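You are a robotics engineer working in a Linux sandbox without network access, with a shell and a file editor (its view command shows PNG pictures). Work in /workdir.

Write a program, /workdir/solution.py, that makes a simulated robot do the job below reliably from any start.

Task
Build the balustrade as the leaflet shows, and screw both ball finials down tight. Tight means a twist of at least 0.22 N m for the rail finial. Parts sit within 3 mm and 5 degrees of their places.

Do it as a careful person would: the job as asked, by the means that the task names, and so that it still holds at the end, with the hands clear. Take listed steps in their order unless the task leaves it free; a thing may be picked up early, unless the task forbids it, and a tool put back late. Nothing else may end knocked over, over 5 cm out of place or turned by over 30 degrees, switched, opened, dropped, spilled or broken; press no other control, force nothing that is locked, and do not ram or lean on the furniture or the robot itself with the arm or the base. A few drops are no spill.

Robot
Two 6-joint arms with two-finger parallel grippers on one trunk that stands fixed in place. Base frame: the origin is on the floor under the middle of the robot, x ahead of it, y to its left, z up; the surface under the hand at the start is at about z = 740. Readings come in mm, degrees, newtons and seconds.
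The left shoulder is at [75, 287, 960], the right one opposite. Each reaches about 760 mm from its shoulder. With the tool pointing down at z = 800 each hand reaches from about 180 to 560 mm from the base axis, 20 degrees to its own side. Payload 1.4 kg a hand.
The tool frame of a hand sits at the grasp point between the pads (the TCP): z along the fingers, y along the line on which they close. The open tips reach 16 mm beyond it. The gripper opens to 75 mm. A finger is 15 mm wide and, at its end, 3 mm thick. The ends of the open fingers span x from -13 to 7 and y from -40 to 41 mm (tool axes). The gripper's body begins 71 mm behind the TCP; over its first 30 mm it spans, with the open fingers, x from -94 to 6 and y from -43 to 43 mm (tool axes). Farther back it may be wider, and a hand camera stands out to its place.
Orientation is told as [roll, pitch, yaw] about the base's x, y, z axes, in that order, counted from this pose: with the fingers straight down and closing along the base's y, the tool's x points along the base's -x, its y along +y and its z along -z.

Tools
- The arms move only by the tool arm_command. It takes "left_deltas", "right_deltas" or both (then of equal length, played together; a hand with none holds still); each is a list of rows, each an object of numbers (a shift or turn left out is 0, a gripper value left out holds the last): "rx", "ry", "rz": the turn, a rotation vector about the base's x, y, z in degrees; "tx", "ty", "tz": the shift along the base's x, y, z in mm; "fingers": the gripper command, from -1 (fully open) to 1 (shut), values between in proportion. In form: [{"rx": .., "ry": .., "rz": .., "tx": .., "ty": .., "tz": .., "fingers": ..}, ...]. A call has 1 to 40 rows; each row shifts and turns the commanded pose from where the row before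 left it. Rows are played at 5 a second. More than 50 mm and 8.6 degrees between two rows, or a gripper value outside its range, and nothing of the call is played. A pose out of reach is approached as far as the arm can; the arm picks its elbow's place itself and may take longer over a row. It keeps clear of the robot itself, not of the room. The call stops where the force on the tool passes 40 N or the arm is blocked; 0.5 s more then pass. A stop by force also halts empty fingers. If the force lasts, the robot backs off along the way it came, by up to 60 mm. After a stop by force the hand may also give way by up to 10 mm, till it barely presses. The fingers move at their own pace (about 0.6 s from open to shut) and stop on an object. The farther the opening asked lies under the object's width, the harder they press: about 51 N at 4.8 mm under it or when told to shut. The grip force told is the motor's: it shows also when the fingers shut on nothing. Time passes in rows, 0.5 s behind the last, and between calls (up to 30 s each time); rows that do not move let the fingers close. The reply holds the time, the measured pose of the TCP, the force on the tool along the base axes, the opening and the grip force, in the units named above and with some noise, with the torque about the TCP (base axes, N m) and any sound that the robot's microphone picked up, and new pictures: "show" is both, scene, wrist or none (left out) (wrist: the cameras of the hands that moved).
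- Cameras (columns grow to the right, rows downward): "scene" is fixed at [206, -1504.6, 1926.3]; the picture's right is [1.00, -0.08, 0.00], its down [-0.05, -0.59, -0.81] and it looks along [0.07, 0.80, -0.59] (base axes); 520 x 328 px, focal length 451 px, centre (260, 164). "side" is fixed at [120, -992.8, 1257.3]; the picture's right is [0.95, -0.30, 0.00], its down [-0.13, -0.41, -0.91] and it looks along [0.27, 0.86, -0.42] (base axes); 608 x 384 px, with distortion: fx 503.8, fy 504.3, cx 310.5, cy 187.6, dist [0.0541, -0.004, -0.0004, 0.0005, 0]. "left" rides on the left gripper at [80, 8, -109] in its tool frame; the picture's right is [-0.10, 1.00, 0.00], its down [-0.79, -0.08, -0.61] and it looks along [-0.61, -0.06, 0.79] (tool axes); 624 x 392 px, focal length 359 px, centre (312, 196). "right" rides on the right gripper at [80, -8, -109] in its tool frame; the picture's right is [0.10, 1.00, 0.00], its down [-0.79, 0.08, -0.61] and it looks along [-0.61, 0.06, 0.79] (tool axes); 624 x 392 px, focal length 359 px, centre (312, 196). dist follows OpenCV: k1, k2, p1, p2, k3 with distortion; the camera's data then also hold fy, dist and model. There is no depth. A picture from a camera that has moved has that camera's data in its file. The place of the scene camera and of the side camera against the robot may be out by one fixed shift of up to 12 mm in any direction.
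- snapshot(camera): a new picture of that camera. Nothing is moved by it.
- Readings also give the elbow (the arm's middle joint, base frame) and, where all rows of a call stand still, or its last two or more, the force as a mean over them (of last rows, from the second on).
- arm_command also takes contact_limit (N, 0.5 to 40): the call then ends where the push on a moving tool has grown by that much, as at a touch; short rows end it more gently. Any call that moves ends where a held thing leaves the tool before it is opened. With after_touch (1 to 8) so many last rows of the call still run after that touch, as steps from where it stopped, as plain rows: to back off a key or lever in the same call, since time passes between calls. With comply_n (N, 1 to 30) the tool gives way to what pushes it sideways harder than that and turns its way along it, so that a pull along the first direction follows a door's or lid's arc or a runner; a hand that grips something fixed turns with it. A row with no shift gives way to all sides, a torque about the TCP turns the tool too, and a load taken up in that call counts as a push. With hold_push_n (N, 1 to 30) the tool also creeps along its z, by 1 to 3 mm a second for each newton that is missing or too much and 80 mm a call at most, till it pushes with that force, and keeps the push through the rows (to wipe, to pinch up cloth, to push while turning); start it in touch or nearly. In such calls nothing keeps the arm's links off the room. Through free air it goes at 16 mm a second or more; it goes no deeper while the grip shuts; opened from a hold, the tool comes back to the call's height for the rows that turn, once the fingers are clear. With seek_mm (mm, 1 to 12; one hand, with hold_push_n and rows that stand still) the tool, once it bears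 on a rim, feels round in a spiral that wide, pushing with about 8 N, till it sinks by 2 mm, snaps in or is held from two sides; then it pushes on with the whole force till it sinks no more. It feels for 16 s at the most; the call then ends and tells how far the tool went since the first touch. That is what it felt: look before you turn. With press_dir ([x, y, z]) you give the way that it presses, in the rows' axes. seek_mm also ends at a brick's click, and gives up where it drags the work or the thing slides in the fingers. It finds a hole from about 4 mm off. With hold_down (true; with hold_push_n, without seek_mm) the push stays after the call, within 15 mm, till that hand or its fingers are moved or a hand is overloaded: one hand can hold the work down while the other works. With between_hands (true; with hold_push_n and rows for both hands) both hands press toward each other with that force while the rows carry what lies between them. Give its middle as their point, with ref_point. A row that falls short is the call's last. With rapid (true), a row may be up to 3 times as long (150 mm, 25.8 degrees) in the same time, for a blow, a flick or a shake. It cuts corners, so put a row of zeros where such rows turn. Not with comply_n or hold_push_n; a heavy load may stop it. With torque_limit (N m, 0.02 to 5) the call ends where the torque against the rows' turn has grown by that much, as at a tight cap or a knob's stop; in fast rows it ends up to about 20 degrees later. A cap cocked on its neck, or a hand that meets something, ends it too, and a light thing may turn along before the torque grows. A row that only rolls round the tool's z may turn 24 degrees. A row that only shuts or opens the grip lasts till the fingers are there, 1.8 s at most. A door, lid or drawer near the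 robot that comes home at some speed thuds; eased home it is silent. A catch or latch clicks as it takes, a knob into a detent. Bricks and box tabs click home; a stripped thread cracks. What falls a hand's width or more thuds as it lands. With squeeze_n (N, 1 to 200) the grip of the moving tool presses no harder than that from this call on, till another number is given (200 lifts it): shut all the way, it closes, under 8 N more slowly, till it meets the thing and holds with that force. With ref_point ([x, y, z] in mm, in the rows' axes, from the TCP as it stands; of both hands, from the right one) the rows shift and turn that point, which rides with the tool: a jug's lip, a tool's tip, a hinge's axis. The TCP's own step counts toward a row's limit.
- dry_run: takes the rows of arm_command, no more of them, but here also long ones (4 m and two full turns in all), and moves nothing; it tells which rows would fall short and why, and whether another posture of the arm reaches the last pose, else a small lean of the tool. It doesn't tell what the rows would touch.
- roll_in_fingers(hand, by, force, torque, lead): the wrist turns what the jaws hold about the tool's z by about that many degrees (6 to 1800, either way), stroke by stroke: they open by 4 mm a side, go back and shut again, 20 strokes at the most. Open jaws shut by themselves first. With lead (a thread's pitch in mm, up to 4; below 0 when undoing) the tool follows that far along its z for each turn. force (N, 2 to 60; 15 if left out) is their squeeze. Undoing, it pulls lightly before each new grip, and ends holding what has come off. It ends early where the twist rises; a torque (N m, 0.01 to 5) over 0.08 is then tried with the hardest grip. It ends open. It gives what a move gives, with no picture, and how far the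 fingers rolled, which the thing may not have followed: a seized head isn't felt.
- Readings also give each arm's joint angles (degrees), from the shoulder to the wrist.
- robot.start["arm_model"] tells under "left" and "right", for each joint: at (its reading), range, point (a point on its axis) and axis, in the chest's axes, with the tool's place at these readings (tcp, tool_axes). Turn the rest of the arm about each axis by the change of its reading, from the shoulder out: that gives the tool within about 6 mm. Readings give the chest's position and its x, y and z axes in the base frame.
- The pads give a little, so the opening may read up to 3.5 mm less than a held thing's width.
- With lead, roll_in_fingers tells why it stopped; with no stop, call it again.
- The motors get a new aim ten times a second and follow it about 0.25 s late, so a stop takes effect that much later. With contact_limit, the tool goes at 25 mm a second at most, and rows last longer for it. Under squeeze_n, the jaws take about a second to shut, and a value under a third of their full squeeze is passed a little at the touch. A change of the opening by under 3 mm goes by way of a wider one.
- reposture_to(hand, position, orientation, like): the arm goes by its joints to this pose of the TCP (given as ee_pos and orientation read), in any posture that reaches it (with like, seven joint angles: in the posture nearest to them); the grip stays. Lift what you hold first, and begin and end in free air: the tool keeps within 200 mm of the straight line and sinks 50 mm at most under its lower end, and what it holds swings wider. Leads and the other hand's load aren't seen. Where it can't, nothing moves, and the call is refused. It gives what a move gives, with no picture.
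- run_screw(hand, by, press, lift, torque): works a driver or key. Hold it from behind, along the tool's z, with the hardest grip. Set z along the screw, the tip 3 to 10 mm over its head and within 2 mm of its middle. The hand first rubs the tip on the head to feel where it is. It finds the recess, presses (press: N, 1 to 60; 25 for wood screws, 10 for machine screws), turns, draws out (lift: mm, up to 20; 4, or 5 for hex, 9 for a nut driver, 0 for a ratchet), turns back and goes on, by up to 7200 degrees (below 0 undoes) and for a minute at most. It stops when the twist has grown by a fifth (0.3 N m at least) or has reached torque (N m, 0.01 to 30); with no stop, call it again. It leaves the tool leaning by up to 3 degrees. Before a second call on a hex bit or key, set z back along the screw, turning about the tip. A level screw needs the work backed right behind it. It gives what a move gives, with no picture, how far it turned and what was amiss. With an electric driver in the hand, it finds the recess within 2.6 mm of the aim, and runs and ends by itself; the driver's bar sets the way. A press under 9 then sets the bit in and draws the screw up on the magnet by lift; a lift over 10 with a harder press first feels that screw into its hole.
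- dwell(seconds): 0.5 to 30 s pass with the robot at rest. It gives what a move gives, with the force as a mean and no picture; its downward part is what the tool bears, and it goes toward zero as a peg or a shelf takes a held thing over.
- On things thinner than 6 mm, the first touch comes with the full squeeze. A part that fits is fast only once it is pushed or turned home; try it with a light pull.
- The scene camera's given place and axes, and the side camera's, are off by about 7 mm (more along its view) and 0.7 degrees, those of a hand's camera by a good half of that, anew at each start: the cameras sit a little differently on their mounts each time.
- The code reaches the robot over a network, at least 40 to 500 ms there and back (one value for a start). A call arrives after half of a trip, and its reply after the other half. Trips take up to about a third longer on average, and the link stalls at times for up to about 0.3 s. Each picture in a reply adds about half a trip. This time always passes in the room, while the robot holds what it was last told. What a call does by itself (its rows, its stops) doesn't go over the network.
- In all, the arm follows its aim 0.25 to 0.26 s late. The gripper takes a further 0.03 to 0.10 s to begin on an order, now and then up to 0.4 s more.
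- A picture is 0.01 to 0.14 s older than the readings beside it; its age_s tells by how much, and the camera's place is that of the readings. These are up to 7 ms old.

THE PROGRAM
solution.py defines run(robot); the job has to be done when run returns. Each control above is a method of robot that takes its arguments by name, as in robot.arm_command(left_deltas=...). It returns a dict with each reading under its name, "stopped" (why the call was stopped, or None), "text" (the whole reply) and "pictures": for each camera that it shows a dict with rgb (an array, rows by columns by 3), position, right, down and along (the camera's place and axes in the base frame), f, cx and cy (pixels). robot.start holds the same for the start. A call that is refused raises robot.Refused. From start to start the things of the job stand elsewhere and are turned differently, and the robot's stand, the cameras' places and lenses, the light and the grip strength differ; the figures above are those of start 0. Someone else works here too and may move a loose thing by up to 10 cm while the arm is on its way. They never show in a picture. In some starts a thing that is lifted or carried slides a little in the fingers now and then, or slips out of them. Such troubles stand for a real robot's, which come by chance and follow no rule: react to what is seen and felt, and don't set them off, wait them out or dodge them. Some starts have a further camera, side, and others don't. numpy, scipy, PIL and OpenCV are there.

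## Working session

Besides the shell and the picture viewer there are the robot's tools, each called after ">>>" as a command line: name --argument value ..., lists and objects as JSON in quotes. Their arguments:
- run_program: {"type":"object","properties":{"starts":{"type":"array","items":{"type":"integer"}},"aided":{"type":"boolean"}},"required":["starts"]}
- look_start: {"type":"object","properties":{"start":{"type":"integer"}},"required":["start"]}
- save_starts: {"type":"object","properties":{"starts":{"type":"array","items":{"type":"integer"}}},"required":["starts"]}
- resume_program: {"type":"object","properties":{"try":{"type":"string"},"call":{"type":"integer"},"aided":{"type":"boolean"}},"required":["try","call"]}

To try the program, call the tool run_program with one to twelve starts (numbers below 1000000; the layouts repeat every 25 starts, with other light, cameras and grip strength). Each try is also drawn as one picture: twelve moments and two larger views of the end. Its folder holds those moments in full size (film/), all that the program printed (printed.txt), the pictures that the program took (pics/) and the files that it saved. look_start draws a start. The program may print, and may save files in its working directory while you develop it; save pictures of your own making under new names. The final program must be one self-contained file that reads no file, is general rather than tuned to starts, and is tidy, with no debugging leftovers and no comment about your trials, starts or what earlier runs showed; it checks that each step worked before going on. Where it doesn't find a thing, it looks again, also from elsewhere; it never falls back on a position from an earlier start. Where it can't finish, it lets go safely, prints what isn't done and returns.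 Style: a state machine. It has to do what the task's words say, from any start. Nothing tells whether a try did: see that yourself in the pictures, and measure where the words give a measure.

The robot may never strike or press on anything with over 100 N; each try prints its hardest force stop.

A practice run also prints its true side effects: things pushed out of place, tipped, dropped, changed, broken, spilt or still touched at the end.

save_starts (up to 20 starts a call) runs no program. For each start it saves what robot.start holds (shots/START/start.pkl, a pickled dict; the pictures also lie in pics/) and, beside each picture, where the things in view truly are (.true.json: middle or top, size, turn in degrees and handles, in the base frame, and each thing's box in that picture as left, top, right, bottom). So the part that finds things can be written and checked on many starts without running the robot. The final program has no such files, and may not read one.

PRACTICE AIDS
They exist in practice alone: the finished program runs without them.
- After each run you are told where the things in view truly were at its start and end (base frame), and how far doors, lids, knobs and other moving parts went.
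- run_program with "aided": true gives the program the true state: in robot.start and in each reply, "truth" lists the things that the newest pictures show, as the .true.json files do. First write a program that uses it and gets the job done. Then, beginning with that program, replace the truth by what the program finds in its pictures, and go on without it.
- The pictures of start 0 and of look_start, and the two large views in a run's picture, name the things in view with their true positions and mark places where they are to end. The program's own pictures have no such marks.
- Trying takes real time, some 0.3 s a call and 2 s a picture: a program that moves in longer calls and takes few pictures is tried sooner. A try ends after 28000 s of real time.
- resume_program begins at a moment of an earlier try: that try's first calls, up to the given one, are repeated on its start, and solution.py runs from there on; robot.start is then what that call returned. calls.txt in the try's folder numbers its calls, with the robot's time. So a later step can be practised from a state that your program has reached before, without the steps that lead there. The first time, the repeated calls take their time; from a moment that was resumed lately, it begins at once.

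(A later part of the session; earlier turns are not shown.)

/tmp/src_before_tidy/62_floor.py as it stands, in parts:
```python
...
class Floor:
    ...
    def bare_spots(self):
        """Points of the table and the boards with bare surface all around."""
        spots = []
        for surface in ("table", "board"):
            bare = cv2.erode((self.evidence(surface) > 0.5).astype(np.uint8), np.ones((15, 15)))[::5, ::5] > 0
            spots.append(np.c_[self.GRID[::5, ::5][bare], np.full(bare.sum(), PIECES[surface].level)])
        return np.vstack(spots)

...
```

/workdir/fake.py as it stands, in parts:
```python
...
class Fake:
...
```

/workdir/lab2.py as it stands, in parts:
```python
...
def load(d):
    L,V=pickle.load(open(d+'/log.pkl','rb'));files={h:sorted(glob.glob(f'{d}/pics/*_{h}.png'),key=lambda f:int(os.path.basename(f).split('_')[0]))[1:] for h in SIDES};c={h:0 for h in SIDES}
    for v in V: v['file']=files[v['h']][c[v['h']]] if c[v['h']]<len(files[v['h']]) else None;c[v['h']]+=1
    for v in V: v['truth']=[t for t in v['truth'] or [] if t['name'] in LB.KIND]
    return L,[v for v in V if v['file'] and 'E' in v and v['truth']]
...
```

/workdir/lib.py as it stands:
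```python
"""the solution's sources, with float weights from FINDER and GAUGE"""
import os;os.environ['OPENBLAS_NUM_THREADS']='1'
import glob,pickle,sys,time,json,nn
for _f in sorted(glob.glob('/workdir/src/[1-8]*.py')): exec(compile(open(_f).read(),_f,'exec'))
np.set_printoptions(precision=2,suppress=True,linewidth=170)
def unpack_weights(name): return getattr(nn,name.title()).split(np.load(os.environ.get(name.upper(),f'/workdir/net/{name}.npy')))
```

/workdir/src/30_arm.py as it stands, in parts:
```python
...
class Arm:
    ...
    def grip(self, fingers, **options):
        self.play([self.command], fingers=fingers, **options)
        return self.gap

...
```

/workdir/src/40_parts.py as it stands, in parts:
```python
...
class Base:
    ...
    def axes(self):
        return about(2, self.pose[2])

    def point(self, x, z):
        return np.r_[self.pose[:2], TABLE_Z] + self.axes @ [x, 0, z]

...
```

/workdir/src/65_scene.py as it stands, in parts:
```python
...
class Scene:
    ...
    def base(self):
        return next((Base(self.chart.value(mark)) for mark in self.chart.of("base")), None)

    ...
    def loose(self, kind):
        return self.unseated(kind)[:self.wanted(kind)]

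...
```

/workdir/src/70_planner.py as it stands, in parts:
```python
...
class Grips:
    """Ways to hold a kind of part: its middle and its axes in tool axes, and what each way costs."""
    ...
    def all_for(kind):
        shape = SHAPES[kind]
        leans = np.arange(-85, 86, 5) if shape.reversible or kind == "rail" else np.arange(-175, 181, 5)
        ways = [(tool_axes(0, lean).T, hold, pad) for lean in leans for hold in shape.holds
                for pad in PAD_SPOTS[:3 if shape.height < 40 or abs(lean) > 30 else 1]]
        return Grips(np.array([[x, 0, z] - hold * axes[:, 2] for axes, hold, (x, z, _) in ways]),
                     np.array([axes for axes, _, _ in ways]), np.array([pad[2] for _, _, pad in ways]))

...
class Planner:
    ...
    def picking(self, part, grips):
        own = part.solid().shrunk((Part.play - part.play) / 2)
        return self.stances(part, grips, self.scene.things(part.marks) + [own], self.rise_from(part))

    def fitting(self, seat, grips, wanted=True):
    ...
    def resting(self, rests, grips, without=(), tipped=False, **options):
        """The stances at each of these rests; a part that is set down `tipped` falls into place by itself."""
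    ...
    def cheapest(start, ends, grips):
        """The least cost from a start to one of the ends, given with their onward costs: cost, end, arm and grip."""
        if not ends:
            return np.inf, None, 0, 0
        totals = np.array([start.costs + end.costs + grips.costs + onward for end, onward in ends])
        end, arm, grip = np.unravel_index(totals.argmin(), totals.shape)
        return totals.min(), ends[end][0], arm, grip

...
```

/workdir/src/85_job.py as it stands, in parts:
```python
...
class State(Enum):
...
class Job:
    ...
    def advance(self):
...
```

```bash
cd /workdir && cat src/72_towing.py src/75_lookout.py; cat build.py
```

```text
# ---------------------------------------------------------------- bringing the base within reach

POST_REACH = 590.0      # farthest from a shoulder at which a finial is set on and turned with ease
TOW_HEIGHTS, TOW_REACH = (112.0, 140.0), 745.0
GRAZING = 45            # cells of the floor by which the base may enter the allowance round the furniture


def posts_of(poses):
    along = unit_at(poses[..., 2])
    return poses[..., None, :2] + along[..., None, :] * [[-POST_X], [POST_X]]


def towed(poses, ends, pulls):
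    """Where bases come to stand when one post is pulled along a line and the other trails behind."""
    ahead = poses[..., 2] + 90 * (1 - ends)
    lag = np.radians((ahead - heading(pulls) + 180) % 360 - 180)
    after = np.degrees(2 * np.arctan(np.tan(lag / 2) * np.exp(-norm(pulls) / (2 * POST_X))) - lag)
    middles = poses[..., :2] + pulls + POST_X * (unit_at(ahead) - unit_at(ahead + after))
    return np.concatenate([middles, (poses[..., 2] + after)[..., None]], -1)


def ground_map(solids, points, margin=0.0):
    """Which points of the table the solids stand on."""
    balls = np.concatenate([points, np.broadcast_to([TABLE_Z + 12, 4], points.shape)], -1)[..., None, :]
    return np.float32(np.minimum(*(clearance(balls + [0, 0, z, 0], solids, 20) for z in (-6, 16))) < margin - 4)


class Overlap:
    """For any pose of the base: how many cells of the floor it shares with these solids and a margin round them."""

    def __init__(self, solids, margin):
        taken, patch = ground_map(solids, Floor.GRID, margin), Floor.CELL * (np.mgrid[-44:45, -44:45].T)
        prints = [ground_map(Base(np.array([0, 0, yaw])).footing(), patch) for yaw in range(0, 180, 3)]
        self.cells = np.array([cv2.convertScaleAbs(cv2.filter2D(taken, -1, footprint)) for footprint in prints])

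    def __call__(self, poses):
        cells = np.round((poses - [*Floor.GRID[0, 0], 0]) / [Floor.CELL, Floor.CELL, 3]).astype(int)
        x, y, yaw = np.moveaxis(cells, -1, 0)
        return self.cells[yaw % 60, y, np.minimum(x, self.cells.shape[2] - 1)].astype(float)


class Towing:
    """Plans how to slide the base over the table, by its posts, to where all of it can be worked on."""

    def __init__(self, scene):
        self.scene, self.arms = scene, scene.arms

    def awkwardness(self, poses, spare=0.0):
        """By how many mm, roughly, bases at these poses are out of comfortable reach."""
        beyond = np.maximum(reach_to(posts_of(poses)).min(-1) - POST_REACH + spare, 0).sum(-1)
        near, railed = np.flatnonzero(beyond < 50), np.zeros(len(poses))
        axes = tool_axes(poses[near, 2, None, None] + [[0], [180]], [10, 25, 40])
        middles = np.c_[poses[near, :2], np.full(len(near), TABLE_Z + STUD_TOP + 28)][:, None, None]
        for shift in (0, spare):
            joints = np.array([arm.build.solve(middles + shift * EX, axes) for arm in self.arms])
            railed[near] += ((joint_room(joints) > 6 + shift / 4) & (joints[..., 2] > -50)).any((0, 2, 3))
        return beyond + 10 * (railed < 2) + (railed < 1) * (50 + np.maximum(reach_to(poses).min(-1) - 480, 0) / 2)

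    def price(self, poses):
        """What it costs to leave the base at these poses, in the measure in which a pull costs about 2."""
        awkwardness = self.awkwardness(poses, 15)
        return awkwardness / 4 + 50 * (awkwardness > 35)

    @staticmethod
    def holdable(poses, ends, pulls, limit):
        """Whether an arm reaches a post all along its pull, and by how much the better arm is stretched."""
        post, other = (posts_of(poses)[np.arange(len(poses)), (1 + side * ends) // 2] for side in (1, -1))
        reaches = np.array([reach_to(post), reach_to(post + pulls)])
        under_forearm = angle_between(SHOULDERS - post[:, None], (other - post)[:, None]) < 25
        return (((reaches.max(0) < limit - 45 * under_forearm) & (reaches.min(0) > 340)).any(1),
                np.maximum(reaches.max(0).min(1) - 640, 0))

    def openings(self, parts):
        """First pulls (post -1 or 1, and shift) of the best series of pulls, found by a wide beam search.

        What a foot catches is dragged along, so a pull may close in on the furniture only at its very end."""
        scene = self.scene
        fixed = sum(scene.furniture.values(), []) + [part.solid() for kind in LONG_KINDS for part in scene.loose(kind)]
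        touching, near = Overlap(fixed, 2), Overlap(fixed, 13)
        movable = Overlap([part.solid() for part in parts], 12)
        ends, angles, lengths = map(np.ravel, np.meshgrid([-1, 1], np.arange(0, 360, 15), [18, 32, 55, 90, 130, 180]))
        pulls, shares = lengths[:, None] * unit_at(angles), np.linspace(0, 1, 8)
        poses, spent, firsts, outcomes = scene.base.pose[None], np.zeros(1), None, np.full(len(pulls), np.inf)
        staying, grazing = self.price(poses)[0], max(touching(poses)[0], GRAZING)
        for depth in range(8):
            old, way = map(np.ravel, np.mgrid[:len(poses), :len(pulls)])
            keep, stretch = self.holdable(poses[old], ends[way], pulls[way], TOW_REACH - 15 * (depth > 0))
            old, way, stretch = old[keep], way[keep], stretch[keep]
            path = towed(poses[old, None], ends[way, None], pulls[way, None] * shares[:, None])
            close, touched, crowded = near(path), touching(path), movable(path)
            drag = lengths[way] * ((np.diff(close) > 0) * (1 - shares[:-1])).max(1)
            spent = (spent[old] + 1.5 + lengths[way] / 200 + stretch / 60 + drag / 8 + close.mean(1) / 40
                     + touched.mean(1) / 4 + (crowded.max(1) > crowded[:, 0] * (depth > 0)))
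            order = np.flatnonzero((spent < min(outcomes.min(), staying)) & (drag < 33) & (touched.max(1) <= grazing))
            order = order[np.argsort(spent[order])]
            order = order[np.unique(np.round(path[order, -1] / [8, 12, 4]) @ [1, 1e3, 1e6], return_index=True)[1]]
            if not len(order):
                break
            poses, spent, firsts = path[order, -1], spent[order], (firsts[old] if depth else way)[order]
            left = self.price(poses)
            np.minimum.at(outcomes, firsts, spent + left)
            order = np.argsort(spent + left / 8)[:900]
            poses, spent, firsts = poses[order], spent[order], firsts[order]
        return [(ends[way], pulls[way]) for way in np.argsort(outcomes)[:20] if outcomes[way] < staying]

    def next_pull(self):
        """The hold and the pull to go on with, and the parts that are in their way; no pull if none would help."""
        parts = [part for kind in ROUND_KINDS for part in self.scene.loose(kind)]
        for end, pull in self.openings(parts):
            path = towed(self.scene.base.pose, end, pull * np.linspace(0.1, 1, 10)[:, None])
            swept = [solid for pose in path for solid in Base(pose).footing()]
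            blockers = [part for part in parts if clearance(part.balls(), swept) < 10]
            with suppress(NoWay):
                return (*self.hold_for(end, pull), end, pull), blockers
        return None, []

    def hold_for(self, end, pull):
        """The arm, and the tool's place and axes, with which a post can be held all along a pull."""
        scene, best = self.scene, (np.inf, None)
        shifts, floors, things = np.outer(np.linspace(0, 1.1, 5), pull), scene.floors(), scene.things()
        loose = things[len(scene.fixtures()):] + scene.furniture["leaflet"]
        for arm, height in product(self.arms, TOW_HEIGHTS):
            start = scene.base.point(end * POST_X, height)
            azimuths = heading(start + np.r_[pull, 0] / 2 - arm.build.root) + np.arange(-60, 61, 10)
            axes = tool_axes(azimuths[:, None], np.arange(50, 86, 5)).reshape(-1, 3, 3)
            stops = [(start + 110 * UP, things)] + [
                (start + np.r_[shift, 0], loose + Base(towed(scene.base.pose, end, shift)).posts()) for shift in shifts]
            costs = np.max([Planner.strain(arm, np.tile(place, (len(axes), 1)), axes, 50, floors, solids)
                            for place, solids in stops], 0)
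            best = min(best, (costs.min() + height / 30, arm, start, axes[costs.argmin()]), key=lambda entry: entry[0])
        if not best[1]:
            raise NoWay("no hand can hold the base's post")
        return best[1:]


# ---------------------------------------------------------------- looking round

PARKED = np.array([70.0, -10, -10, -20, 0, 0])
SURVEY = np.array([[40.0, -10, 15, -10, 5, 0], [25, 0, 20, -25, -40, 105], [-10, 10, 5, -20, -30, 85],
                   [0, 0, 5, -15, 5, 10], [-65, 0, 20, -15, 40, -95], [-30, -5, 25, -35, 45, -100],
                   [-10, 25, -25, -15, 0, -105], [20, 20, -15, -10, 20, -105], [20, 30, -20, -10, 40, -80]])
# The space that things on the bench may fill, as long as nothing is known of them.
UNSEEN = [Solid(np.array([400.0, 0, 850]), (700, 1200, 105)), Solid(np.array([820.0, 0, 900]), (400, 1200, 110))]
LITTER = [Solid(np.array([400.0, 0, 770]), (700, 1200, 25))]    # the same for a small part that is not accounted for
PICTURE_SPOTS = ((-0.4, -0.22), (0, -0.28), (0.4, -0.22))     # clear of the fingers


def mirrored(joints, arm):
    return joints * np.where([1, 0, 0, 0, 1, 1], arm.build.side, 1)


def is_parked(arm):
    return np.abs(arm.goal - mirrored(PARKED, arm)).max() < 1


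class Lookout:
    """Takes the hand cameras to where they see what is asked."""

    def __init__(self, scene):
        self.scene, self.arms = scene, scene.arms
        self.recent = deque(maxlen=4)       # the last points looked at, and the direction of the camera from each

    def look(self, arm):
        return self.scene.absorb(arm.picture())

    def park(self, arm, solids=None):
        while not is_parked(arm):
            solids = solids or self.scene.solids()
            try:
                arm.travel(mirrored(PARKED, arm), solids)
            except NoWay:
                arm.retrace(solids)
        arm.trail.clear()

    def engage(self, arm):
        """Gets the other arm out of this one's way, unless it holds a part."""
        if not arm.other.held:
            self.park(arm.other)
        return arm

    def survey(self):
        views = []
        for arm in self.arms:
            self.park(arm, UNSEEN)
        for arm in self.arms:
            for joints in mirrored(SURVEY, arm):
                with suppress(Trouble):
                    arm.travel(joints, UNSEEN, 15, gap=0, rest=1)
                    views.append(arm.picture())
            self.park(arm, UNSEEN)
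        self.scene.calibrate(views)
        self.scene.fit_furniture()

    def inspect(self, point, slope=65, distances=(170, 230), across=0 * UP, wary=False):
        """A picture of a point by a free hand, from about this slope and, if that can be, across this direction."""
        solids = self.scene.solids() + self.scene.suspects() + ([] if self.scene.base else UNSEEN)
        avoided = solids + (UNSEEN if wary else LITTER if self.scene.missing() else [])
        parked = np.array([is_parked(arm) for arm in self.arms])
        for index in np.argsort(reach_to(point) + 120 * parked + RANDOM.normal(0, 25, 2)):
            arm = self.arms[index]
            if arm.held:
                continue
            self.engage(arm)
            for farther in (1, 1.6):
                joints, eyes = arm.viewpoints(point, farther * np.array(distances), PICTURE_SPOTS, avoided)
                if len(joints):
                    costs = (np.abs(joints - arm.goal).max(1) / 70 + self.hindrance(arm, point, eyes, slope, across)
                             + arm.aversion(joints) + RANDOM.exponential(0.4, len(joints)))
                    for best in np.argsort(costs)[:3]:
                        with suppress(NoWay):
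                            arm.travel(joints[best], solids, gap=0, rest=1)
                            self.recent.append((point, eyes[best] - point))
                            return self.look(arm)
        raise NoWay("no camera can be brought to look there")

    def overlook(self, place):
        """Looks down from a safe height, and from two sides, on a place where things may no longer be as they were."""
        for _ in range(2):
            with suppress(NoWay):
                self.inspect(place * FLAT + (TABLE_Z + 50) * UP, 55, (300, 360), wary=True)
        self.scene.fit_furniture()

    def hindrance(self, arm, point, eyes, slope, across):
        sights = unit(eyes - point)
        lines = np.linspace(point + 45 * sights, eyes, 16, axis=1)
        lines = np.concatenate([lines, np.full(lines.shape[:2] + (1,), 4.0)], -1)
        hidden = np.minimum(clearance(lines, self.scene.things() + ROBOT_BODY), arm.room_from_other(lines)) < 2
        repeated = sum(np.exp(-(angle_between(sights, sight) / 20) ** 2)
                       for earlier, sight in self.recent if norm(earlier - point) < 30)
        return (4 * hidden + 2.5 * repeated + np.abs(90 - angle_between(sights, UP) - slope) / 15
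                + 2.5 * (unit(sights * FLAT) @ unit(across * FLAT)) ** 2 + norm(eyes - point) / 150)

    def search(self, hint):
        """Looks at the place nearest to the hint where a part could lie unseen; False if there is none left."""
        places = self.scene.floor.hiding_places()
        places = places[reach_to(places).min(1) < 720]
        known = self.scene.things() + ROBOT_BODY + (self.scene.base.footing() if self.scene.base else [])
        places = places[clearance(np.c_[places, np.zeros(len(places))][:, None], known, 30) > 22]
        if not len(places):
            return False
        place = places[norm((places - hint) * FLAT).argmin()]
        with suppress(NoWay):
            self.inspect(place, 70, (260, 330))
        self.scene.floor.give_up_around(place)
        return True


"""build.py [dev [NAME=value ...]] : joins the sources and the packed weights into solution.py"""
import glob,sys,os,lzma,base64,struct,textwrap,numpy as np,nn
def packed(name):
    f=f'net/{name}.npy';Q=float(open(f'net/{name}.q').read());out=b''
    for k,(w,b) in getattr(nn,name.title()).split(np.load(f)).items():
        s=max(float(w.std()*Q*(.15 if k in('stem','out') else .5 if len(w)==1 else 1)),float(abs(w).max())/127)
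        out+=struct.pack('<8s3Hf',k.ljust(8).encode(),*w.shape,s)+b.astype('<f4').tobytes()+np.round(w/s).astype('i1').tobytes()
    t=base64.b85encode(lzma.compress(out,filters=[dict(id=lzma.FILTER_LZMA2,preset=9,lc=0,lp=0,pb=0)])).decode()
    return '\n'.join(t[i:i+120] for i in range(0,len(t),120))
text=''.join(open(f).read() for f in sorted(glob.glob('src/[0-8]*.py')))
if len(sys.argv)>1: text+='\n\n'+open('devrun.py').read()+'\n'+'\n'.join(open(a).read() if a.endswith('.py') else a for a in sys.argv[2:])+'\n'
text+='\n\n# ---------------------------------------------------------------- the two nets\' weights (int8, lzma, base 85)\n\nWEIGHTS = {\n'+''.join(f'    "{n}": """\n{packed(n)}\n""",\n' for n in('finder','gauge'))+'}\n'
open('solution.py','w').write(text);print(len(text),'chars')
```

```bash
cd /workdir && cat > t10.py <<'E'
from fake import *
import fake,builtins
P=builtins.print
n=int(sys.argv[1]);F=fake.F=Fake(n);F.render=0;G['RANDOM']=np.random.default_rng(n);job=F.job=Job(F)
c=0
while job.state is not State.DONE:
    st=job.state;k=len(F.notes);job.advance()
    if st is State.CHOOSE and job.state is State.PICK:
        m=job.move;P(job.seat.kind,job.seat.x,m.arm.name,m.part.kind,m.part.centre.round(),m.part.axes[:,2].round(2),'grip',m.grip.centre.round(),round(np.degrees(np.arctan2(-m.grip.axes[0,2],-m.grip.axes[2,2]))),'->',m.rest and (m.rest.centre.round(),m.rest.axes[:,2].round(2)),flush=True)
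        c+=1
        if c>=int(sys.argv[2]): break
P(job.scene.base.pose)
F.shots=0;pickle.dump((F,job),open('/tmp/job.pkl','wb'))
E
time python3 t10.py 8 19
```

```text
cover 125.0 left rod [614. 251. 837.] [0. 0. 1.] grip [-25.   0.  -9.] 60 -> (array([400., 260., 761.]), array([0., 1., 0.]))
cover 125.0 left cover [382. 481. 749.] [0. 0. 1.] grip [ 3.  0. 10.] 0 -> (array([480., 300., 764.]), array([0., 0., 1.]))
cover 125.0 left cover [480. 299. 764.] [0. 0. 1.] grip [ 3.  0. 11.] 55 -> None
Step 2: the cover is in place.
cover -125.0 left rod [619. 312. 837.] [0. 0. 1.] grip [-11.   0.  25.] -45 -> (array([540., 340., 761.]), array([0.71, 0.71, 0.  ]))
cover -125.0 left cover [675. 258. 757.] [ 0.33 -0.    0.94] grip [ 3.  0. 11.] 60 -> (array([ 380., -220.,  764.]), array([0., 0., 1.]))
cover -125.0 left cover [ 381. -221.  764.] [0. 0. 1.] grip [ 3.  0. 11.] 55 -> None
Step 2: the cover is in place.
rod 0 left rod [401. 260. 761.] [-0.12 -0.98  0.12] grip [48.  0. 15.] 85 -> (array([400., 260., 761.]), array([0., 1., 0.]))
rod 0 left rod [401. 258. 761.] [-0.12 -0.98  0.13] grip [48.  0. 15.] 85 -> (array([400., 260., 761.]), array([0., 1., 0.]))
rod 0 left rod [400. 258. 762.] [0. 1. 0.] grip [46.  0. 23.] 75 -> None
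Step 3: the rod is in place.
rod 60.0 left rod [541. 340. 761.] [-0.78 -0.61  0.12] grip [-41.   0.  19.] -80 -> (array([540., 340., 761.]), array([0.71, 0.71, 0.  ]))
rod 60.0 left rod [541. 340. 761.] [-0.78 -0.61  0.12] grip [-41.   0.  19.] -80 -> (array([540., 340., 761.]), array([0.71, 0.71, 0.  ]))
rod 60.0 left sleeve [520. 236. 778.] [0. 0. 1.] grip [8. 0. 8.] 55 -> (array([ 380., -220.,  778.]), array([0., 0., 1.]))
rod 60.0 left rod [624. 372. 837.] [0. 0. 1.] grip [39.  0. 20.] 65 -> None
Step 3: the rod is in place.
rod -60.0 left cup [441. 387. 770.] [0. 0. 1.] grip [-1.  0.  5.] 50 -> (array([ 440., -220.,  770.]), array([0., 0., 1.]))
rod -60.0 left rod [540. 339. 761.] [-0.78 -0.61  0.13] grip [-41.   0.  19.] -80 -> (array([540., 320., 761.]), array([0.71, 0.71, 0.  ]))
rod -60.0 left rod [541. 320. 761.] [-0.78 -0.61  0.12] grip [-41.   0.  19.] -80 -> (array([540., 320., 761.]), array([0.71, 0.71, 0.  ]))
rod -60.0 left rod [541. 320. 762.] [-0.78 -0.61  0.12] grip [-41.   0.  19.] -80 -> (array([540., 320., 761.]), array([0.71, 0.71, 0.  ]))
rod -60.0 left rod [541. 320. 761.] [-0.78 -0.61  0.12] grip [-41.   0.  19.] -80 -> (array([540., 320., 761.]), array([0.71, 0.71, 0.  ]))
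rod -60.0 left rod [540. 319. 761.] [-0.78 -0.61  0.12] grip [-41.   0.  19.] -80 -> (array([540., 320., 761.]), array([0.71, 0.71, 0.  ]))
[529.49  33.49 -70.95]
real	1m55.427s
user	1m52.481s
sys	0m2.693s
```

```bash
cd /workdir && cat > t11.py <<'E'
from fake import *
import fake,builtins
P=builtins.print
F,job=pickle.load(open('/tmp/job.pkl','rb'))
pl,sc=job.planner,job.scene
seat=job.seat;part=sc.loose('rod')[0];P(part.centre,part.axes[:,2],sc.base.point(seat.x,0))
g=Grips.all_for('rod');lean=np.degrees(np.arctan2(-g.axes[:,0,2],-g.axes[:,2,2])).round()
st=pl.picking(part,g);fin=pl.fitting(seat,g)
def sh(n,s):
    for a in(0,1):
        ok=np.isfinite(s.costs[a]);P(n,a,ok.sum(),sorted(set(lean[ok].astype(int).tolist())),s.costs[a].min().round(1))
sh('pick',st);sh('fit',fin)
P(len(sc.floor.bare_spots()))
rests=pl.rests('rod',True,part.marks)
for r,t in zip(rests,pl.resting(rests,g,part.marks)):
    P(r.centre.round(),r.axes[:,2].round(2),'to seat',round(pl.cheapest(t,[(fin,0)],g)[0],1),'from start',round(pl.cheapest(st,[(t,0)],g)[0],1));sh('   ',t)
for k in SHAPES:
    for p in sc.loose(k): P(k,p.centre.round())
E
time python3 t11.py
```

```text
[540.27 319.4  761.03] [0.71 0.71 0.  ] [509.91  90.21 740.  ]
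pick 0 0 [] inf
pick 1 0 [] inf
fit 0 218 [-75, -70, -65, -60, -55, -50, -45, -40, -35, -30, -25, -20, -15, 20, 25, 30, 35, 40, 45, 50, 55, 60, 65, 70, 75] 0.5
fit 1 98 [40, 45, 50, 55, 60, 65, 70, 75] 0.5
489
[400. 280. 761.] [0. 1. 0.] to seat inf from start inf
    0 0 [] inf
    1 0 [] inf
[ 600. -240.  761.] [1. 0. 0.] to seat inf from start inf
    0 0 [] inf
    1 0 [] inf
[ 600. -240.  761.] [0.71 0.71 0.  ] to seat inf from start inf
    0 0 [] inf
    1 0 [] inf
[ 600. -240.  761.] [0. 1. 0.] to seat inf from start inf
    0 0 [] inf
    1 0 [] inf
[ 600. -240.  761.] [-0.71  0.71  0.  ] to seat inf from start inf
    0 0 [] inf
    1 0 [] inf
[540. 320. 761.] [0.71 0.71 0.  ] to seat inf from start inf
    0 0 [] inf
    1 0 [] inf
[540. 320. 761.] [0. 1. 0.] to seat inf from start inf
    0 0 [] inf
    1 0 [] inf
[ 480. -300.  761.] [0.71 0.71 0.  ] to seat inf from start inf
    0 0 [] inf
    1 0 [] inf
rod [540. 319. 761.]
sleeve [ 381. -221.  778.]
sleeve [348. -13. 763.]
cup [ 441. -220.  770.]
urn [ 452. -466.  771.]
bead [ 487. -158.  756.]
bead [ 556. -372.  772.]
rail [421. -10. 771.]
collar [ 390. -451.  746.]
collar [ 390. -294.  761.]
finial [ 483. -381.  778.]
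finial [ 364. -389.  778.]
real	0m1.322s
user	0m1.165s
sys	0m0.083s
```

```bash
cd /workdir && cat src/20_kinematics.py src/10_geometry.py
```

```text
# ---------------------------------------------------------------- the arms' build

SIDES = {"left": 1, "right": -1}
JOINT_AXES = (2, 1, 1, 1, 0, 2)
LINKS = np.array([[20, 0, 0], [0, 0, 264], [245, 0, 60], [0, 0, -74], [0, 0, 0], [-44, 0, -166.3]])
JOINT_LOW = np.array([-148.0, -88, -58, -178, -88, -118])
JOINT_HIGH = np.array([148.0, 118, 85, -2, 88, 118])
# Degrees by which a joint trails its command, against its motion and one-sidedly: unloaded, and per N m of load.
FRICTION = np.array([[0.42, 0.35, 0.15, 0.74, 0.82, 0.87], [0, 0.12, 0.16, 0.47, 0.95, 0]])
SAG = np.array([[0, 0.09, -0.08, -0.06, 0.03, 0], [0, -0.02, -0.02, 0.09, -0.42, 0]])
LASH = np.array([-0.15, -0.05, -0.03, -0.06, -0.16, -0.2])
STIFFNESS = np.array([1.4, 1.4, 1.4, 0.175, 0.175, 0.175])  # N m per degree
CAMERA_AXES = Rotation.from_matrix([[-0.0974, -0.787, -0.6093], [0.9953, -0.0772, -0.0595],
                                    [-0.0002, -0.6121, 0.7908]]).as_matrix()
CAMERA_PLACE = np.array([80.0, 7.9, -109.9])
FULL_GAP = 75.0
TRUEST_POSE = np.array([0.0, 30, -7, -23, 0, 0])            # where the tool's place is read without error

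# Balls (x, y, z, radius) that fill a hand, in tool axes; a finger's y counts from its inner face.
FINGER_BALLS = np.array(
    [[x, thick / 2, z, max(thick / 2, 2.5)]
     for z, back, thick, count in [(13.5, -2, 3, 2), (8, -7, 4, 3), (1, -13, 5, 3), (-7, -17, 6, 3), (-16, -22, 8, 3),
                                   (-28, -30, 13, 3), (-42, -46, 19, 3), (-58, -94, 24, 5)]
     for x in np.linspace(back + max(thick / 2, 2.5), 7.5 - max(thick / 2, 2.5), count)])
PALM_BALLS = np.array(
    [[x, y, -78, 12] for x in (-84, -64, -44, -24, -4) for y in (-33, -11, 11, 33)]
    + [[-44, 0, z, 31] for z in (-105, -135, -165)] + [[-78, 0, -98, 20]]
    + [[x, x / 11, -123, 8] for x in (-5, 10, 25, 40, 55)] + [[87, 8, -121, 21]], float)
# The robot's shelf, trunk and shoulders, with the allowance that its own guard keeps round them.
ROBOT_BODY = [Solid(np.array([-20.0, 0, 822.5]), (183, 41.5, 436), 20, about(0, 90)),
              cylinder([-120, 0, 1300], 45, 800), cylinder([60, 300, 945], 58, 200), cylinder([60, -300, 945], 58, 200)]


class Build:
    """One arm's kinematics, with the errors of its joint readings, its camera's mount and its stand."""

    # joint offsets, camera shift and turn, stand shift and turn, joint flex per N m, offsets that pass with the posture
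    USUAL = np.r_[0, 0.05, 0.1, 0, 0, 0.5, np.zeros(10), -0.9, 0, 0, 0.04, 0.08, 0.37, 0.62, np.zeros(7)]
    SPREAD = np.r_[0.45, 0.35, 0.3, 2.7, 1.6, 2, 3, 2.2, 4, 0.3, 0.3, 0.3, 0.8, 0.8, 0.6, 0.15, 0.3, 1e-3,
                   1e-3, 0.01, 0.02, 0.08, 0.08, 1e-3, 0.09, 0.08, 0.08, 0.13, 0.13, 0.15]

    def __init__(self, side, errors=USUAL):
        self.side, self.errors, self.offsets = side, errors, errors[:6]
        mirror = np.diag([1.0, side, 1.0])
        self.camera_place = mirror @ CAMERA_PLACE + errors[6:9]
        self.camera_axes = mirror @ CAMERA_AXES @ np.diag([side, 1.0, 1.0]) @ turn(errors[9:12])
        self.root, self.root_axes = np.array([60.0, 300.0 * side, 960.0]), np.eye(3)
        ideal = self.chain(TRUEST_POSE)[0][6]
        self.root_axes = turn(errors[15:18])
        self.root = self.root + ideal - self.tool(TRUEST_POSE)[0] + errors[12:15]
        self.offsets = errors[:6] + errors[24:]

    def chain(self, angles):
        """Places and axes of the six joints and of the tool, for true joint angles."""
        place, axes = np.broadcast_to(self.root, angles.shape[:-1] + (3,)), self.root_axes
        places, frames = [place], []
        for j in range(6):
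            axes = axes @ about(JOINT_AXES[j], angles[..., j])
            place = place + axes @ LINKS[j]
            places.append(place)
            frames.append(axes)
        return places, frames + [axes @ TOOL_DOWN]

    def burden(self, joints):
        """The torque (N m) that the arm's own weight puts on each joint."""
        places, frames = self.chain(joints)
        weights = [((places[1] + places[2]) / 2, 1.47), ((places[2] + places[3]) / 2, 0.98),
                   ((places[3] + places[4]) / 2, 0.47), (places[4] - 20 * frames[4][..., 2], 0.4),
                   (places[6] + frames[6] @ [-44, 0, -100], 0.7)]
        torque = np.zeros(joints.shape)
        for j in range(1, 5):
            lever = sum(mass * (place - places[j]) for place, mass in weights[j - 1:])
            axis = frames[j][..., JOINT_AXES[j]]
            torque[..., j] = 9.81e-3 * (lever[..., 0] * axis[..., 1] - lever[..., 1] * axis[..., 0])
        return torque

    def misreading(self, joints, way=0.0):
        """True minus read joint angles: a fixed offset, bending under the arm's weight, and backlash."""
        return self.offsets + self.errors[18:24] * self.burden(joints) + LASH * way

    def tool(self, joints, way=0.0):
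        places, frames = self.chain(joints + self.misreading(joints, way))
        return places[6], frames[6]

    def camera(self, joints, way=0.0):
        place, axes = self.tool(joints, way)
        return place + axes @ self.camera_place, axes @ self.camera_axes

    def slopes(self, joints):
        """How the tool and the camera shift (mm) and turn (degrees) with each of the errors."""
        builds = [self] + [Build(self.side, self.errors + nudge) for nudge in 1e-3 * np.eye(len(self.errors))]
        place, axes = map(np.array, zip(*[build.tool(joints) for build in builds]))
        eye = place + apply(axes, [build.camera_place for build in builds])
        eye_axes = axes @ [build.camera_axes for build in builds]
        return [1e3 * np.c_[p[1:] - p[0], turn_vector(a[1:] @ a[0].T)].T for p, a in ((place, axes), (eye, eye_axes))]

    def solve(self, place, axes):
        """The joint readings that put the tool at a pose; NaN where it is out of reach."""
        wrist = (place - 44 * axes[..., 0] - 166.3 * axes[..., 2] - self.root) @ self.root_axes
        yaw = heading(wrist)
        m = about(2, -yaw) @ self.root_axes.T @ axes @ TOOL_DOWN
        pitch = np.arctan2(m[..., 0, 2], m[..., 2, 2])
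        out = np.hypot(wrist[..., 0], wrist[..., 1]) - 20 + 74 * np.sin(pitch)
        up = wrist[..., 2] + 74 * np.cos(pitch)
        span, upper, fore = np.hypot(out, up), 264.0, np.hypot(245, 60)
        with np.errstate(invalid="ignore"):
            shoulder = np.arctan2(out, up) - np.arccos((upper ** 2 + span ** 2 - fore ** 2) / (2 * upper * span))
            elbow = np.arccos((span ** 2 - upper ** 2 - fore ** 2) / (2 * upper * fore)) - np.arctan2(245, 60)
        angles = np.degrees(np.stack([np.radians(yaw), shoulder, elbow, pitch - shoulder - elbow,
                                      np.arcsin(np.clip(-m[..., 1, 2], -1, 1)),
                                      np.arctan2(m[..., 1, 0], m[..., 1, 1])], -1))
        return angles - self.misreading(angles)

    def jacobian(self, joints):
        """Tool motion (m and rad) per radian of each joint."""
        places, frames = self.chain(joints)
        axes = np.array([frames[j][:, JOINT_AXES[j]] for j in range(6)])
        return np.vstack([np.cross(axes, places[6] - np.array(places[:6])).T / 1000, axes.T])

    def balls(self, joints, gap, load=()):
        """Balls that fill the hand, its load and the arm, for each row of joints; the fingers come first."""
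        places, frames = self.chain(joints + self.misreading(joints))
        finger = FINGER_BALLS + [0, gap / 2, 0, 0]
        hand = np.vstack([finger, finger * [1, -1, 1, 1], PALM_BALLS * [1, self.side, 1, 1], np.reshape(load, (-1, 4))])
        arm = [(places[4] + 55 * frames[3][..., 0], 38), (places[4] + 30 * frames[3][..., 2], 36), (places[3], 40)]
        arm += [(places[3] + share * (places[2] - places[3]), 38) for share in (0.2, 0.4, 0.6, 0.8, 1.0)]
        centres = np.concatenate([places[6][:, None] + hand[:, :3] @ inverse(frames[6]),
                                  np.stack([centre for centre, _ in arm], 1)], 1)
        radii = np.r_[hand[:, 3], [radius for _, radius in arm]]
        return np.concatenate([centres, np.broadcast_to(radii[:, None], centres.shape[:2] + (1,))], -1)


def joint_room(joints):
    """Degrees to the nearest end of a joint's range; negative out of reach."""
    return np.nan_to_num(np.minimum(joints - JOINT_LOW, JOINT_HIGH - joints).min(-1), nan=-99.0)


IDEAL = {name: Build(side, 0 * Build.USUAL) for name, side in SIDES.items()}


def read_joints(reply, name):
    """Joint readings in this program's convention, sharpened by the finer reading of the tool's place."""
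    q, side = reply[name + "_joint angles"], SIDES[name]
    joints = np.array([-side * q[0], q[1], q[3] - 90, q[4] - 90, side * (q[5] - 90), side * q[6]])
    jacobian = IDEAL[name].jacobian(joints)[:3] * np.radians(1000)
    miss = reply[name + "_ee_pos"] - IDEAL[name].tool(joints)[0]
    return joints + jacobian.T @ np.linalg.solve(jacobian @ jacobian.T + 9 * np.eye(3), miss)


"""Builds the balustrade of the leaflet and screws both finials down, run by a state machine (Job, near the end).

Two small nets (Eye) find the parts in the hand cameras' pictures. A Kalman filter (Chart) joins the sightings, and so
also learns where the arms truly are. The Planner chooses grips, by way of rests where a part has to be turned over or
handed on; Towing brings a base that stands too far off within reach; Hands holds the skills. Each step is checked in
new pictures before the next begins. Units are mm, degrees and newtons, in the robot's base frame.
"""

import base64
import lzma
import struct
from collections import deque
from contextlib import suppress
from dataclasses import dataclass, field, replace
from enum import Enum, auto
from itertools import product

import cv2
import numpy as np
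from scipy.optimize import linear_sum_assignment
from scipy.spatial import ConvexHull, cKDTree
from scipy.spatial.transform import Rotation

cv2.setNumThreads(1)


class Trouble(Exception):
    """A step did not work; the state machine decides what to do next."""


class NoWay(Trouble):
    """No clear way was found, and nothing has moved."""


class Stopped(Trouble):
    """The robot has ended a call early."""


# ---------------------------------------------------------------- geometry

EX, EY, UP = np.eye(3)
FLAT = EX + EY
TABLE_Z, BOARD_Z = 740.0, 755.0
TOOL_DOWN = np.diag([-1.0, 1.0, -1.0])


def norm(v):
    return np.linalg.norm(v, axis=-1)


def unit(v):
    return v / np.maximum(norm(v), 1e-9)[..., None]


def angle_between(a, b):
    return np.degrees(np.arccos(np.clip(np.sum(unit(a) * unit(b), -1), -1, 1)))


def heading(v):
    return np.degrees(np.arctan2(v[..., 1], v[..., 0]))


def unit_at(degrees):
    return np.stack([np.cos(np.radians(degrees)), np.sin(np.radians(degrees))], -1)


def turn(vector):
    return Rotation.from_rotvec(np.radians(vector)).as_matrix()


def turn_vector(matrix):
    return np.degrees(Rotation.from_matrix(matrix).as_rotvec())


def about(axis, degrees):
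    """Turns about coordinate axis 0, 1 or 2, for any array of angles."""
    c, s = np.cos(np.radians(degrees)), np.sin(np.radians(degrees))
    i, j = (axis + 1) % 3, (axis + 2) % 3
    matrix = np.zeros(np.shape(degrees) + (3, 3))
    matrix[..., axis, axis] = 1
    matrix[..., i, i] = matrix[..., j, j] = c
    matrix[..., j, i], matrix[..., i, j] = s, -s
    return matrix


def apply(matrix, v):
    return (matrix @ np.asarray(v, float)[..., None])[..., 0]


def inverse(matrix):
    return np.swapaxes(matrix, -1, -2)


def turn_onto(axis, start=UP):
    """The smallest turn that takes one direction to another."""
    across = np.cross(start, axis)
    return turn(angle_between(start, axis) * (unit(across) if norm(across) > 1e-6 else EX))


def axes_along(axis):
    """Axes with this z and a level y."""
    return about(2, heading(axis)) @ about(1, angle_between(axis, UP))


def riding(lever):
    """How a point at the end of a lever moves as the lever's root shifts (mm) and turns (degrees)."""
    return np.c_[np.eye(3), np.radians(np.cross(lever, np.eye(3)))]


def tool_axes(azimuth, lean):
    """Fingers down, leaning so that they point ahead along the azimuth."""
    return about(2, azimuth) @ about(1, -np.asarray(lean, float)) @ TOOL_DOWN


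@dataclass
class Solid:
    """A box whose upright edges are rounded; a cylinder where the radius fills it."""
    centre: np.ndarray
    half: tuple
    radius: float = 0.0
    axes: np.ndarray = field(default_factory=lambda: np.eye(3))

    def shrunk(self, by):
        return replace(self, half=tuple(np.subtract(self.half, by)), radius=max(self.radius - by, 0))

    def corners(self):
        return self.centre + np.array(list(product((-1, 1), repeat=3))) * self.half @ self.axes.T

    def distance(self, points):
        d = np.abs((points - self.centre) @ self.axes) - self.half
        x, y, z = d[..., 0] + self.radius, d[..., 1] + self.radius, d[..., 2]
        side = np.hypot(np.maximum(x, 0), np.maximum(y, 0)) + np.minimum(np.maximum(x, y), 0) - self.radius
        return np.hypot(np.maximum(side, 0), np.maximum(z, 0)) + np.minimum(np.maximum(side, z), 0)


def cylinder(centre, radius, height, axis=UP):
    return Solid(np.asarray(centre, float), (radius, radius, height / 2), radius, turn_onto(axis))


def clearance(balls, solids, enough=40.0):
    """Least distance to the solids for each set of balls (x, y, z, radius); capped at `enough`."""
    x, y, z, radii = np.moveaxis(balls, -1, 0).reshape(4, -1).astype(np.float32)
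    least, reach = np.full(len(radii), enough, np.float32), radii + np.float32(enough)
    for solid in solids:
        middle, half = solid.centre.tolist(), (np.abs(solid.axes) @ solid.half).tolist()
        near = np.flatnonzero(np.abs(z - middle[2]) < half[2] + reach)
        for axis, values in ((1, y), (0, x)):
            near = near[np.abs(values[near] - middle[axis]) < half[axis] + reach[near]]
        if len(near):
            least[near] = np.minimum(least[near], solid.distance(np.c_[x[near], y[near], z[near]]) - radii[near])
    return least.reshape(balls.shape[:-1]).min(-1).astype(float)
```

```bash
cd /workdir && cat src/30_arm.py
```

```text
# ---------------------------------------------------------------- moving an arm

RANDOM = np.random.default_rng(0)
OPEN, SHUT = -1.0, 1.0


def fingers_for(gap):
    return float(np.clip(1 - 2 * gap / FULL_GAP, OPEN, SHUT))


def steps_along(places, axes):
    """The shifts and the turn vectors from each pose of a series to the next."""
    return np.diff(places, axis=0), turn_vector(axes[1:] @ inverse(axes[:-1]))


@dataclass(eq=False)
class View:
    """A hand camera's picture, with the joint readings it was taken at."""
    arm: "Arm"
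    rgb: np.ndarray
    focal: float
    joints: np.ndarray
    way: np.ndarray
    surfaces: np.ndarray = None
    slopes: dict = None

    def camera(self):
        return self.arm.build.camera(self.joints, self.way)

    def lens(self, shrink=1):
        focal, rows, columns = np.r_[self.focal, self.rgb.shape[:2]] / shrink
        return np.array([[focal, 0, (columns - 1) / 2], [0, focal, (rows - 1) / 2], [0, 0, 1]])

    def shows(self, ray, margin):
        """Whether a direction in the camera's axes lies in the picture, by this many pixels."""
        return (np.abs(ray[:2]) * self.focal < (self.lens()[:2, 2] - margin) * ray[2]).all()

    def bareness(self):
        """For each cell of the picture, how surely it shows the bench or its furniture."""
        return self.surfaces[..., 1:5].sum(2)

    def bare_at(self, point):
        """Whether the picture shows nothing but bench where a thing at this point would appear."""
        place, axes = self.camera()
        seen = (point - place) @ axes
        pixels = (seen + 4 * np.vstack([EX, EY, -EX, -EY])) @ self.lens(4).T
        cells = np.clip(np.round(pixels[:, 1::-1] / pixels[:, 2:]), 0, np.array(self.surfaces.shape[:2]) - 1)
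        return self.shows(seen, 15) and self.bareness()[tuple(cells.astype(int).T)].min() > 0.7


class Arm:
    """Plans in joint space, and leads the soft joints by as much as their friction holds them back."""

    def __init__(self, robot, name):
        self.robot, self.name, self.build = robot, name, Build(SIDES[name])
        self.other = None
        self.held = None        # the part in the fingers, in tool axes
        self.weight = 0.0       # N that the arm bears of it
        self.shunned = []       # postures in which something has gone wrong
        self.halted = False     # it has met something that it did not expect
        self.trail = []         # the curves it has travelled since it was last parked
        self.way, self.trim = np.zeros(6), np.zeros(6)
        self.read(robot.start)
        self.command, self.goal = self.joints.copy(), self.joints.copy()

    def read(self, reply):
        self.joints, self.gap = read_joints(reply, self.name), reply[self.name + "_finger_gap"]

    def note(self, reply):
        self.read(reply)
        self.other.read(reply)
        return reply

    def note_halt(self):
        self.shunned.append(self.goal)
        self.halted = True

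    def aversion(self, joints):
        """How near each row of joints is to a posture in which something has gone wrong."""
        return sum(3 * np.exp(-np.sum(((joints - posture) / 12) ** 2, 1)) for posture in self.shunned)

    def load(self):
        return self.held.balls() if self.held else ()

    def leaning(self):
        """The side of its backlash on which each joint rests."""
        return np.clip((self.command - self.joints) / 0.5, -1, 1)

    def pose(self):
        return self.build.tool(self.joints, self.leaning())

    def aimed_pose(self):
        return self.build.tool(self.goal)

    def picture(self):
        shot = self.play([self.command], show="wrist")["pictures"][self.name]
        return View(self, shot["rgb"], shot["f"], self.joints, self.leaning())

    def anchor(self):
        """Commands the pose the arm is in, after a call that left the commanded pose unknown."""
        place, axes = IDEAL[self.name].tool(self.joints)
        self.command, self.goal, self.trim = self.joints.copy(), self.joints.copy(), np.zeros(6)
        with suppress(self.robot.Refused):
            self.note(self.robot.reposture_to(
                hand=self.name, position=place.tolist(),
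                orientation=Rotation.from_matrix(axes @ TOOL_DOWN).as_euler("xyz", degrees=True).tolist()))

    def play(self, commands, fingers=None, rest=0, **options):
        """Sends joint commands as rows of tool motion."""
        path = np.vstack([self.command, commands])
        shifts, twists = steps_along(*IDEAL[self.name].tool(path))
        counts = 1 + np.maximum(norm(shifts) / 46, norm(twists) / 8)
        path = np.vstack([path[0]] + [np.linspace(a, b, int(n) + 1)[1:] for a, b, n in zip(path, path[1:], counts)])
        path = np.vstack([path] + [path[-1]] * rest)
        steps = np.hstack(steps_along(*IDEAL[self.name].tool(path)))
        rows = [dict(zip(("tx", "ty", "tz", "rx", "ry", "rz"), step)) for step in steps.tolist()]
        if fingers is not None:
            rows[0]["fingers"] = float(fingers)
        for first in range(0, len(rows), 40):
            reply = self.note(self.robot.arm_command(**{self.name + "_deltas": rows[first:first + 40]}, **options))
            self.command = path[min(first + 40, len(rows))]
            if reply["stopped"] or "out of reach" in reply["text"]:
                if "torque_limit" not in options:
                    self.note_halt()
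                self.anchor()
                self.other.anchor()
                raise Stopped(f"the {self.name} arm was held up: {reply['stopped'] or 'out of reach'}")
        return reply

    def follow(self, goals, push=0.0, **options):
        """Takes the joints through these readings; `push` is a force (N) for the tool to press with."""
        if joint_room(goals).min() < -2:
            raise NoWay(f"the {self.name} arm cannot go that way")
        force, commands = push + self.weight * UP, []
        for goal, burden in zip(goals, self.build.burden(goals)):
            self.way = np.where(np.abs(goal - self.goal) > 0.03, np.sign(goal - self.goal), self.way)
            self.goal = goal
            extra = self.build.jacobian(goal)[:3].T @ force / STIFFNESS if force.any() else 0
            lag = (FRICTION[0] + FRICTION[1] * np.abs(burden)) * self.way + SAG[0] + SAG[1] * burden
            commands.append(goal + lag + self.trim + extra)
        return self.play(np.clip(commands, JOINT_LOW - [0, 0, 6, 0, 0, 0], JOINT_HIGH), **options)

    def slide(self, place, axes=None, step=12.0, **options):
        """A straight move of the tool, `step` mm a row."""
        start, start_axes = self.aimed_pose()
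        twist = np.zeros(3) if axes is None else turn_vector(axes @ start_axes.T)
        shares = np.linspace(0, 1, 2 + int(max(norm(place - start) / step, norm(twist) / 4)))[1:, None]
        goals = self.build.solve(start + shares * (place - start), turn(shares * twist) @ start_axes)
        return self.follow(goals, **options)

    def settle(self, place, axes, back, tolerance=1.0, tries=4):
        """Comes in from `back` again and again, trimming the command each time, until the tool rests on the spot."""
        goal = self.build.solve(place, axes)
        run_up = goal - self.build.solve(place + back, axes)
        way = np.where(run_up < 0, -1.0, 1.0)
        swing = way * np.maximum(0.8 - np.abs(run_up), 0)
        path = (goal - np.outer([1, 1, 1, 0.75, 0.5, 0.25, 0.1, 0], run_up)
                - np.outer([0, 1, 1, 0.5, 0, 0, 0, 0], swing))
        along = unit(back)
        for attempt in range(tries):
            self.follow(path, rest=1)
            miss = self.pose()[0] - place
            if max(norm(miss - miss @ along * along), abs(miss @ along) / 2) < tolerance * max(1, 0.5 + attempt / 2):
                break
            if attempt + 1 < tries:
                self.trim = np.clip(self.trim + (0.7 if attempt == 0 else 0.5) * self.shortfall(), -5, 5)
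        return miss

    def compliance(self):
        """By how many mm the tool gives way to each newton."""
        jacobian = self.build.jacobian(self.joints)[:3]
        return np.radians(1000) * jacobian / STIFFNESS @ jacobian.T

    def shortfall(self):
        return self.goal - self.joints - LASH * self.leaning()

    def grip(self, fingers, **options):
        self.play([self.command], fingers=fingers, **options)
        return self.gap

    def open_to(self, gap):
        return self.grip(fingers_for(gap))

    def relax(self, **options):
        """Takes the pose that the arm is in as its goal, so that it presses on nothing."""
        self.way, self.trim = np.zeros(6), np.zeros(6)
        self.goal = self.joints.copy()
        self.follow(self.goal[None], **options)

    def body(self):
        """Balls that fill this arm as it stands, from the shoulder on."""
        upper = np.linspace(*self.build.chain(self.joints)[0][1:3], 5)[:-1]
        return np.vstack([np.c_[upper, np.full(4, 40)], self.build.balls(self.joints[None], self.gap, self.load())[0]])

    def room(self, joints, solids, gap=None):
        """Clearance of the arm from the solids, the robot's body and the other arm, for each row of joints."""
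        gap = self.gap if gap is None else gap
        balls = self.build.balls(joints, gap, self.load())
        own = np.minimum(self.room_from_robot(joints, balls, gap), self.room_from_other(balls))
        return np.minimum(clearance(balls, solids), own)

    def room_from_robot(self, joints, balls, gap):
        """Clearance from the robot's body and the other upper arm, by the raw readings that its guard goes by."""
        guarded = ROBOT_BODY + [cylinder(self.other.build.root + 150 * UP, 62, 300)]
        least = clearance(balls, guarded, 60)
        near = least < 60
        least[near] = clearance(IDEAL[self.name].balls(joints[near], gap + 14, self.load()), guarded, 45) - 2
        return least

    def room_from_other(self, balls):
        least, theirs = np.full(len(balls), 100.0), self.other.body()
        near = np.flatnonzero((norm(balls[:, -8:, None, :3] - theirs[-8:, :3]).min((1, 2)) < 520))
        for size in np.unique(np.ceil(theirs[:, 3] / 14)) if len(near) else ():
            group = theirs[np.ceil(theirs[:, 3] / 14) == size]
            apart = cKDTree(group[:, :3]).query(balls[near, :, :3], distance_upper_bound=150)[0]
            least[near] = np.minimum(least[near], (apart - balls[near, :, 3]).min(1) - group[:, 3].max() - 18)
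        return least

    def travel(self, goal, solids, margin=25.0, gap=None, **options):
        """Moves through free air to a goal in joint space, along the shortest clear curve of many tried."""
        if joint_room(goal) < 0:
            raise NoWay(f"the {self.name} arm does not reach there")
        start, count = self.goal, 900
        options["fingers"] = None if gap is None else fingers_for(gap)
        s = np.linspace(0, 1, 41)[:, None]
        weights = np.c_[(1 - s) ** 3, 3 * s * (1 - s) ** 2, 3 * s * s * (1 - s), s ** 3]
        bend = (RANDOM.normal(size=(count, 1, 6)) + 0.7 * RANDOM.normal(size=(count, 2, 6))) * [14, 18, 18, 22, 18, 24]
        bend = (bend + [0, -14, -16, 10, 0, 0]) * np.linspace(0, 1.8, count)[:, None, None]
        shares = RANDOM.uniform([-0.1, 0.5], [0.5, 1.1], (count, 2))[..., None]
        shares[0, :, 0] = 1 / 3, 2 / 3
        inner = np.clip(start + shares * (goal - start) + bend, JOINT_LOW + 2, JOINT_HIGH - 2)
        curves = weights @ np.concatenate([np.tile(start, (count, 1, 1)), inner, np.tile(goal, (count, 1, 1))], 1)
        ends = self.room(np.array([start, goal]), solids, gap) - 1
        for batch in np.split(curves, [1, 10] + list(range(40, count, 60))):
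            places = self.build.chain(batch)[0][6]
            gone = np.c_[np.zeros(len(batch)), np.cumsum(norm(np.diff(places, axis=1)), axis=1)]
            needed = np.minimum(margin, np.minimum(ends[0] + 0.25 * gone, ends[1] + 0.25 * (gone[:, -1:] - gone)))
            clear = (self.room(batch.reshape(-1, 6), solids, gap).reshape(gone.shape) >= needed).all(1)
            if clear.any():
                self.trail.append(batch[np.argmin(np.where(clear, gone[:, -1], np.inf))])
                return self.run_along(self.trail[-1], **options)
        raise NoWay(f"the {self.name} arm finds no clear way")

    def retrace(self, solids):
        """Goes back along the curve that it came by."""
        curve = self.trail.pop()[::-1] if self.trail else None
        if curve is None or np.abs(curve[0] - self.goal).max() > 2 or self.room(curve, solids).min() < 3:
            raise NoWay(f"the {self.name} arm finds no way back")
        self.run_along(curve)

    def run_along(self, curve, **options):
        places, axes = self.build.tool(curve)
        shifts, twists = steps_along(places, axes)
        rows = np.max([norm(shifts) / 42, norm(twists) / 7.3, np.abs(np.diff(curve, axis=0)).max(1) / 8], axis=0)
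        rows *= 1 + np.maximum(-38 - curve[1:, 2], 0) / 14     # a stretched elbow magnifies the force reading
        rows = np.r_[0, np.cumsum(rows + 1e-6)]
        t = np.linspace(0, 1, int(1.2 * rows[-1]) + 3)[1:]
        eased = (0.6 * t + 0.4 * t * t * (3 - 2 * t)) * rows[-1]
        self.trim = np.zeros(6)
        self.follow(np.column_stack([np.interp(eased, rows, joint) for joint in curve.T]), **options)
        if norm(self.pose()[0] - places[-1]) > 25:
            self.note_halt()
            self.relax()
            raise Trouble(f"something is in the {self.name} arm's way")

    def viewpoints(self, target, distances, spots, solids, margin=25.0):
        """Clear poses from which the camera has the target at one of these spots (tangents off its axis)."""
        radial = heading(target - self.build.root)
        azimuth, lean, distance, spot = (grid.ravel() for grid in np.meshgrid(
            radial + np.arange(-100, 101, 12.5), np.arange(-20, 71, 10), distances, np.arange(len(spots))))
        axes = tool_axes(azimuth, lean)
        sight = apply(axes @ self.build.camera_axes, unit(np.c_[spots, np.ones(len(spots))])[spot])
        eye = target - sight * distance[:, None]
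        joints = self.build.solve(eye - axes @ self.build.camera_place, axes)
        keep = np.flatnonzero(joint_room(joints) > 5)
        keep = keep[self.room(joints[keep], solids, 0) > margin]
        return joints[keep], eye[keep]
```

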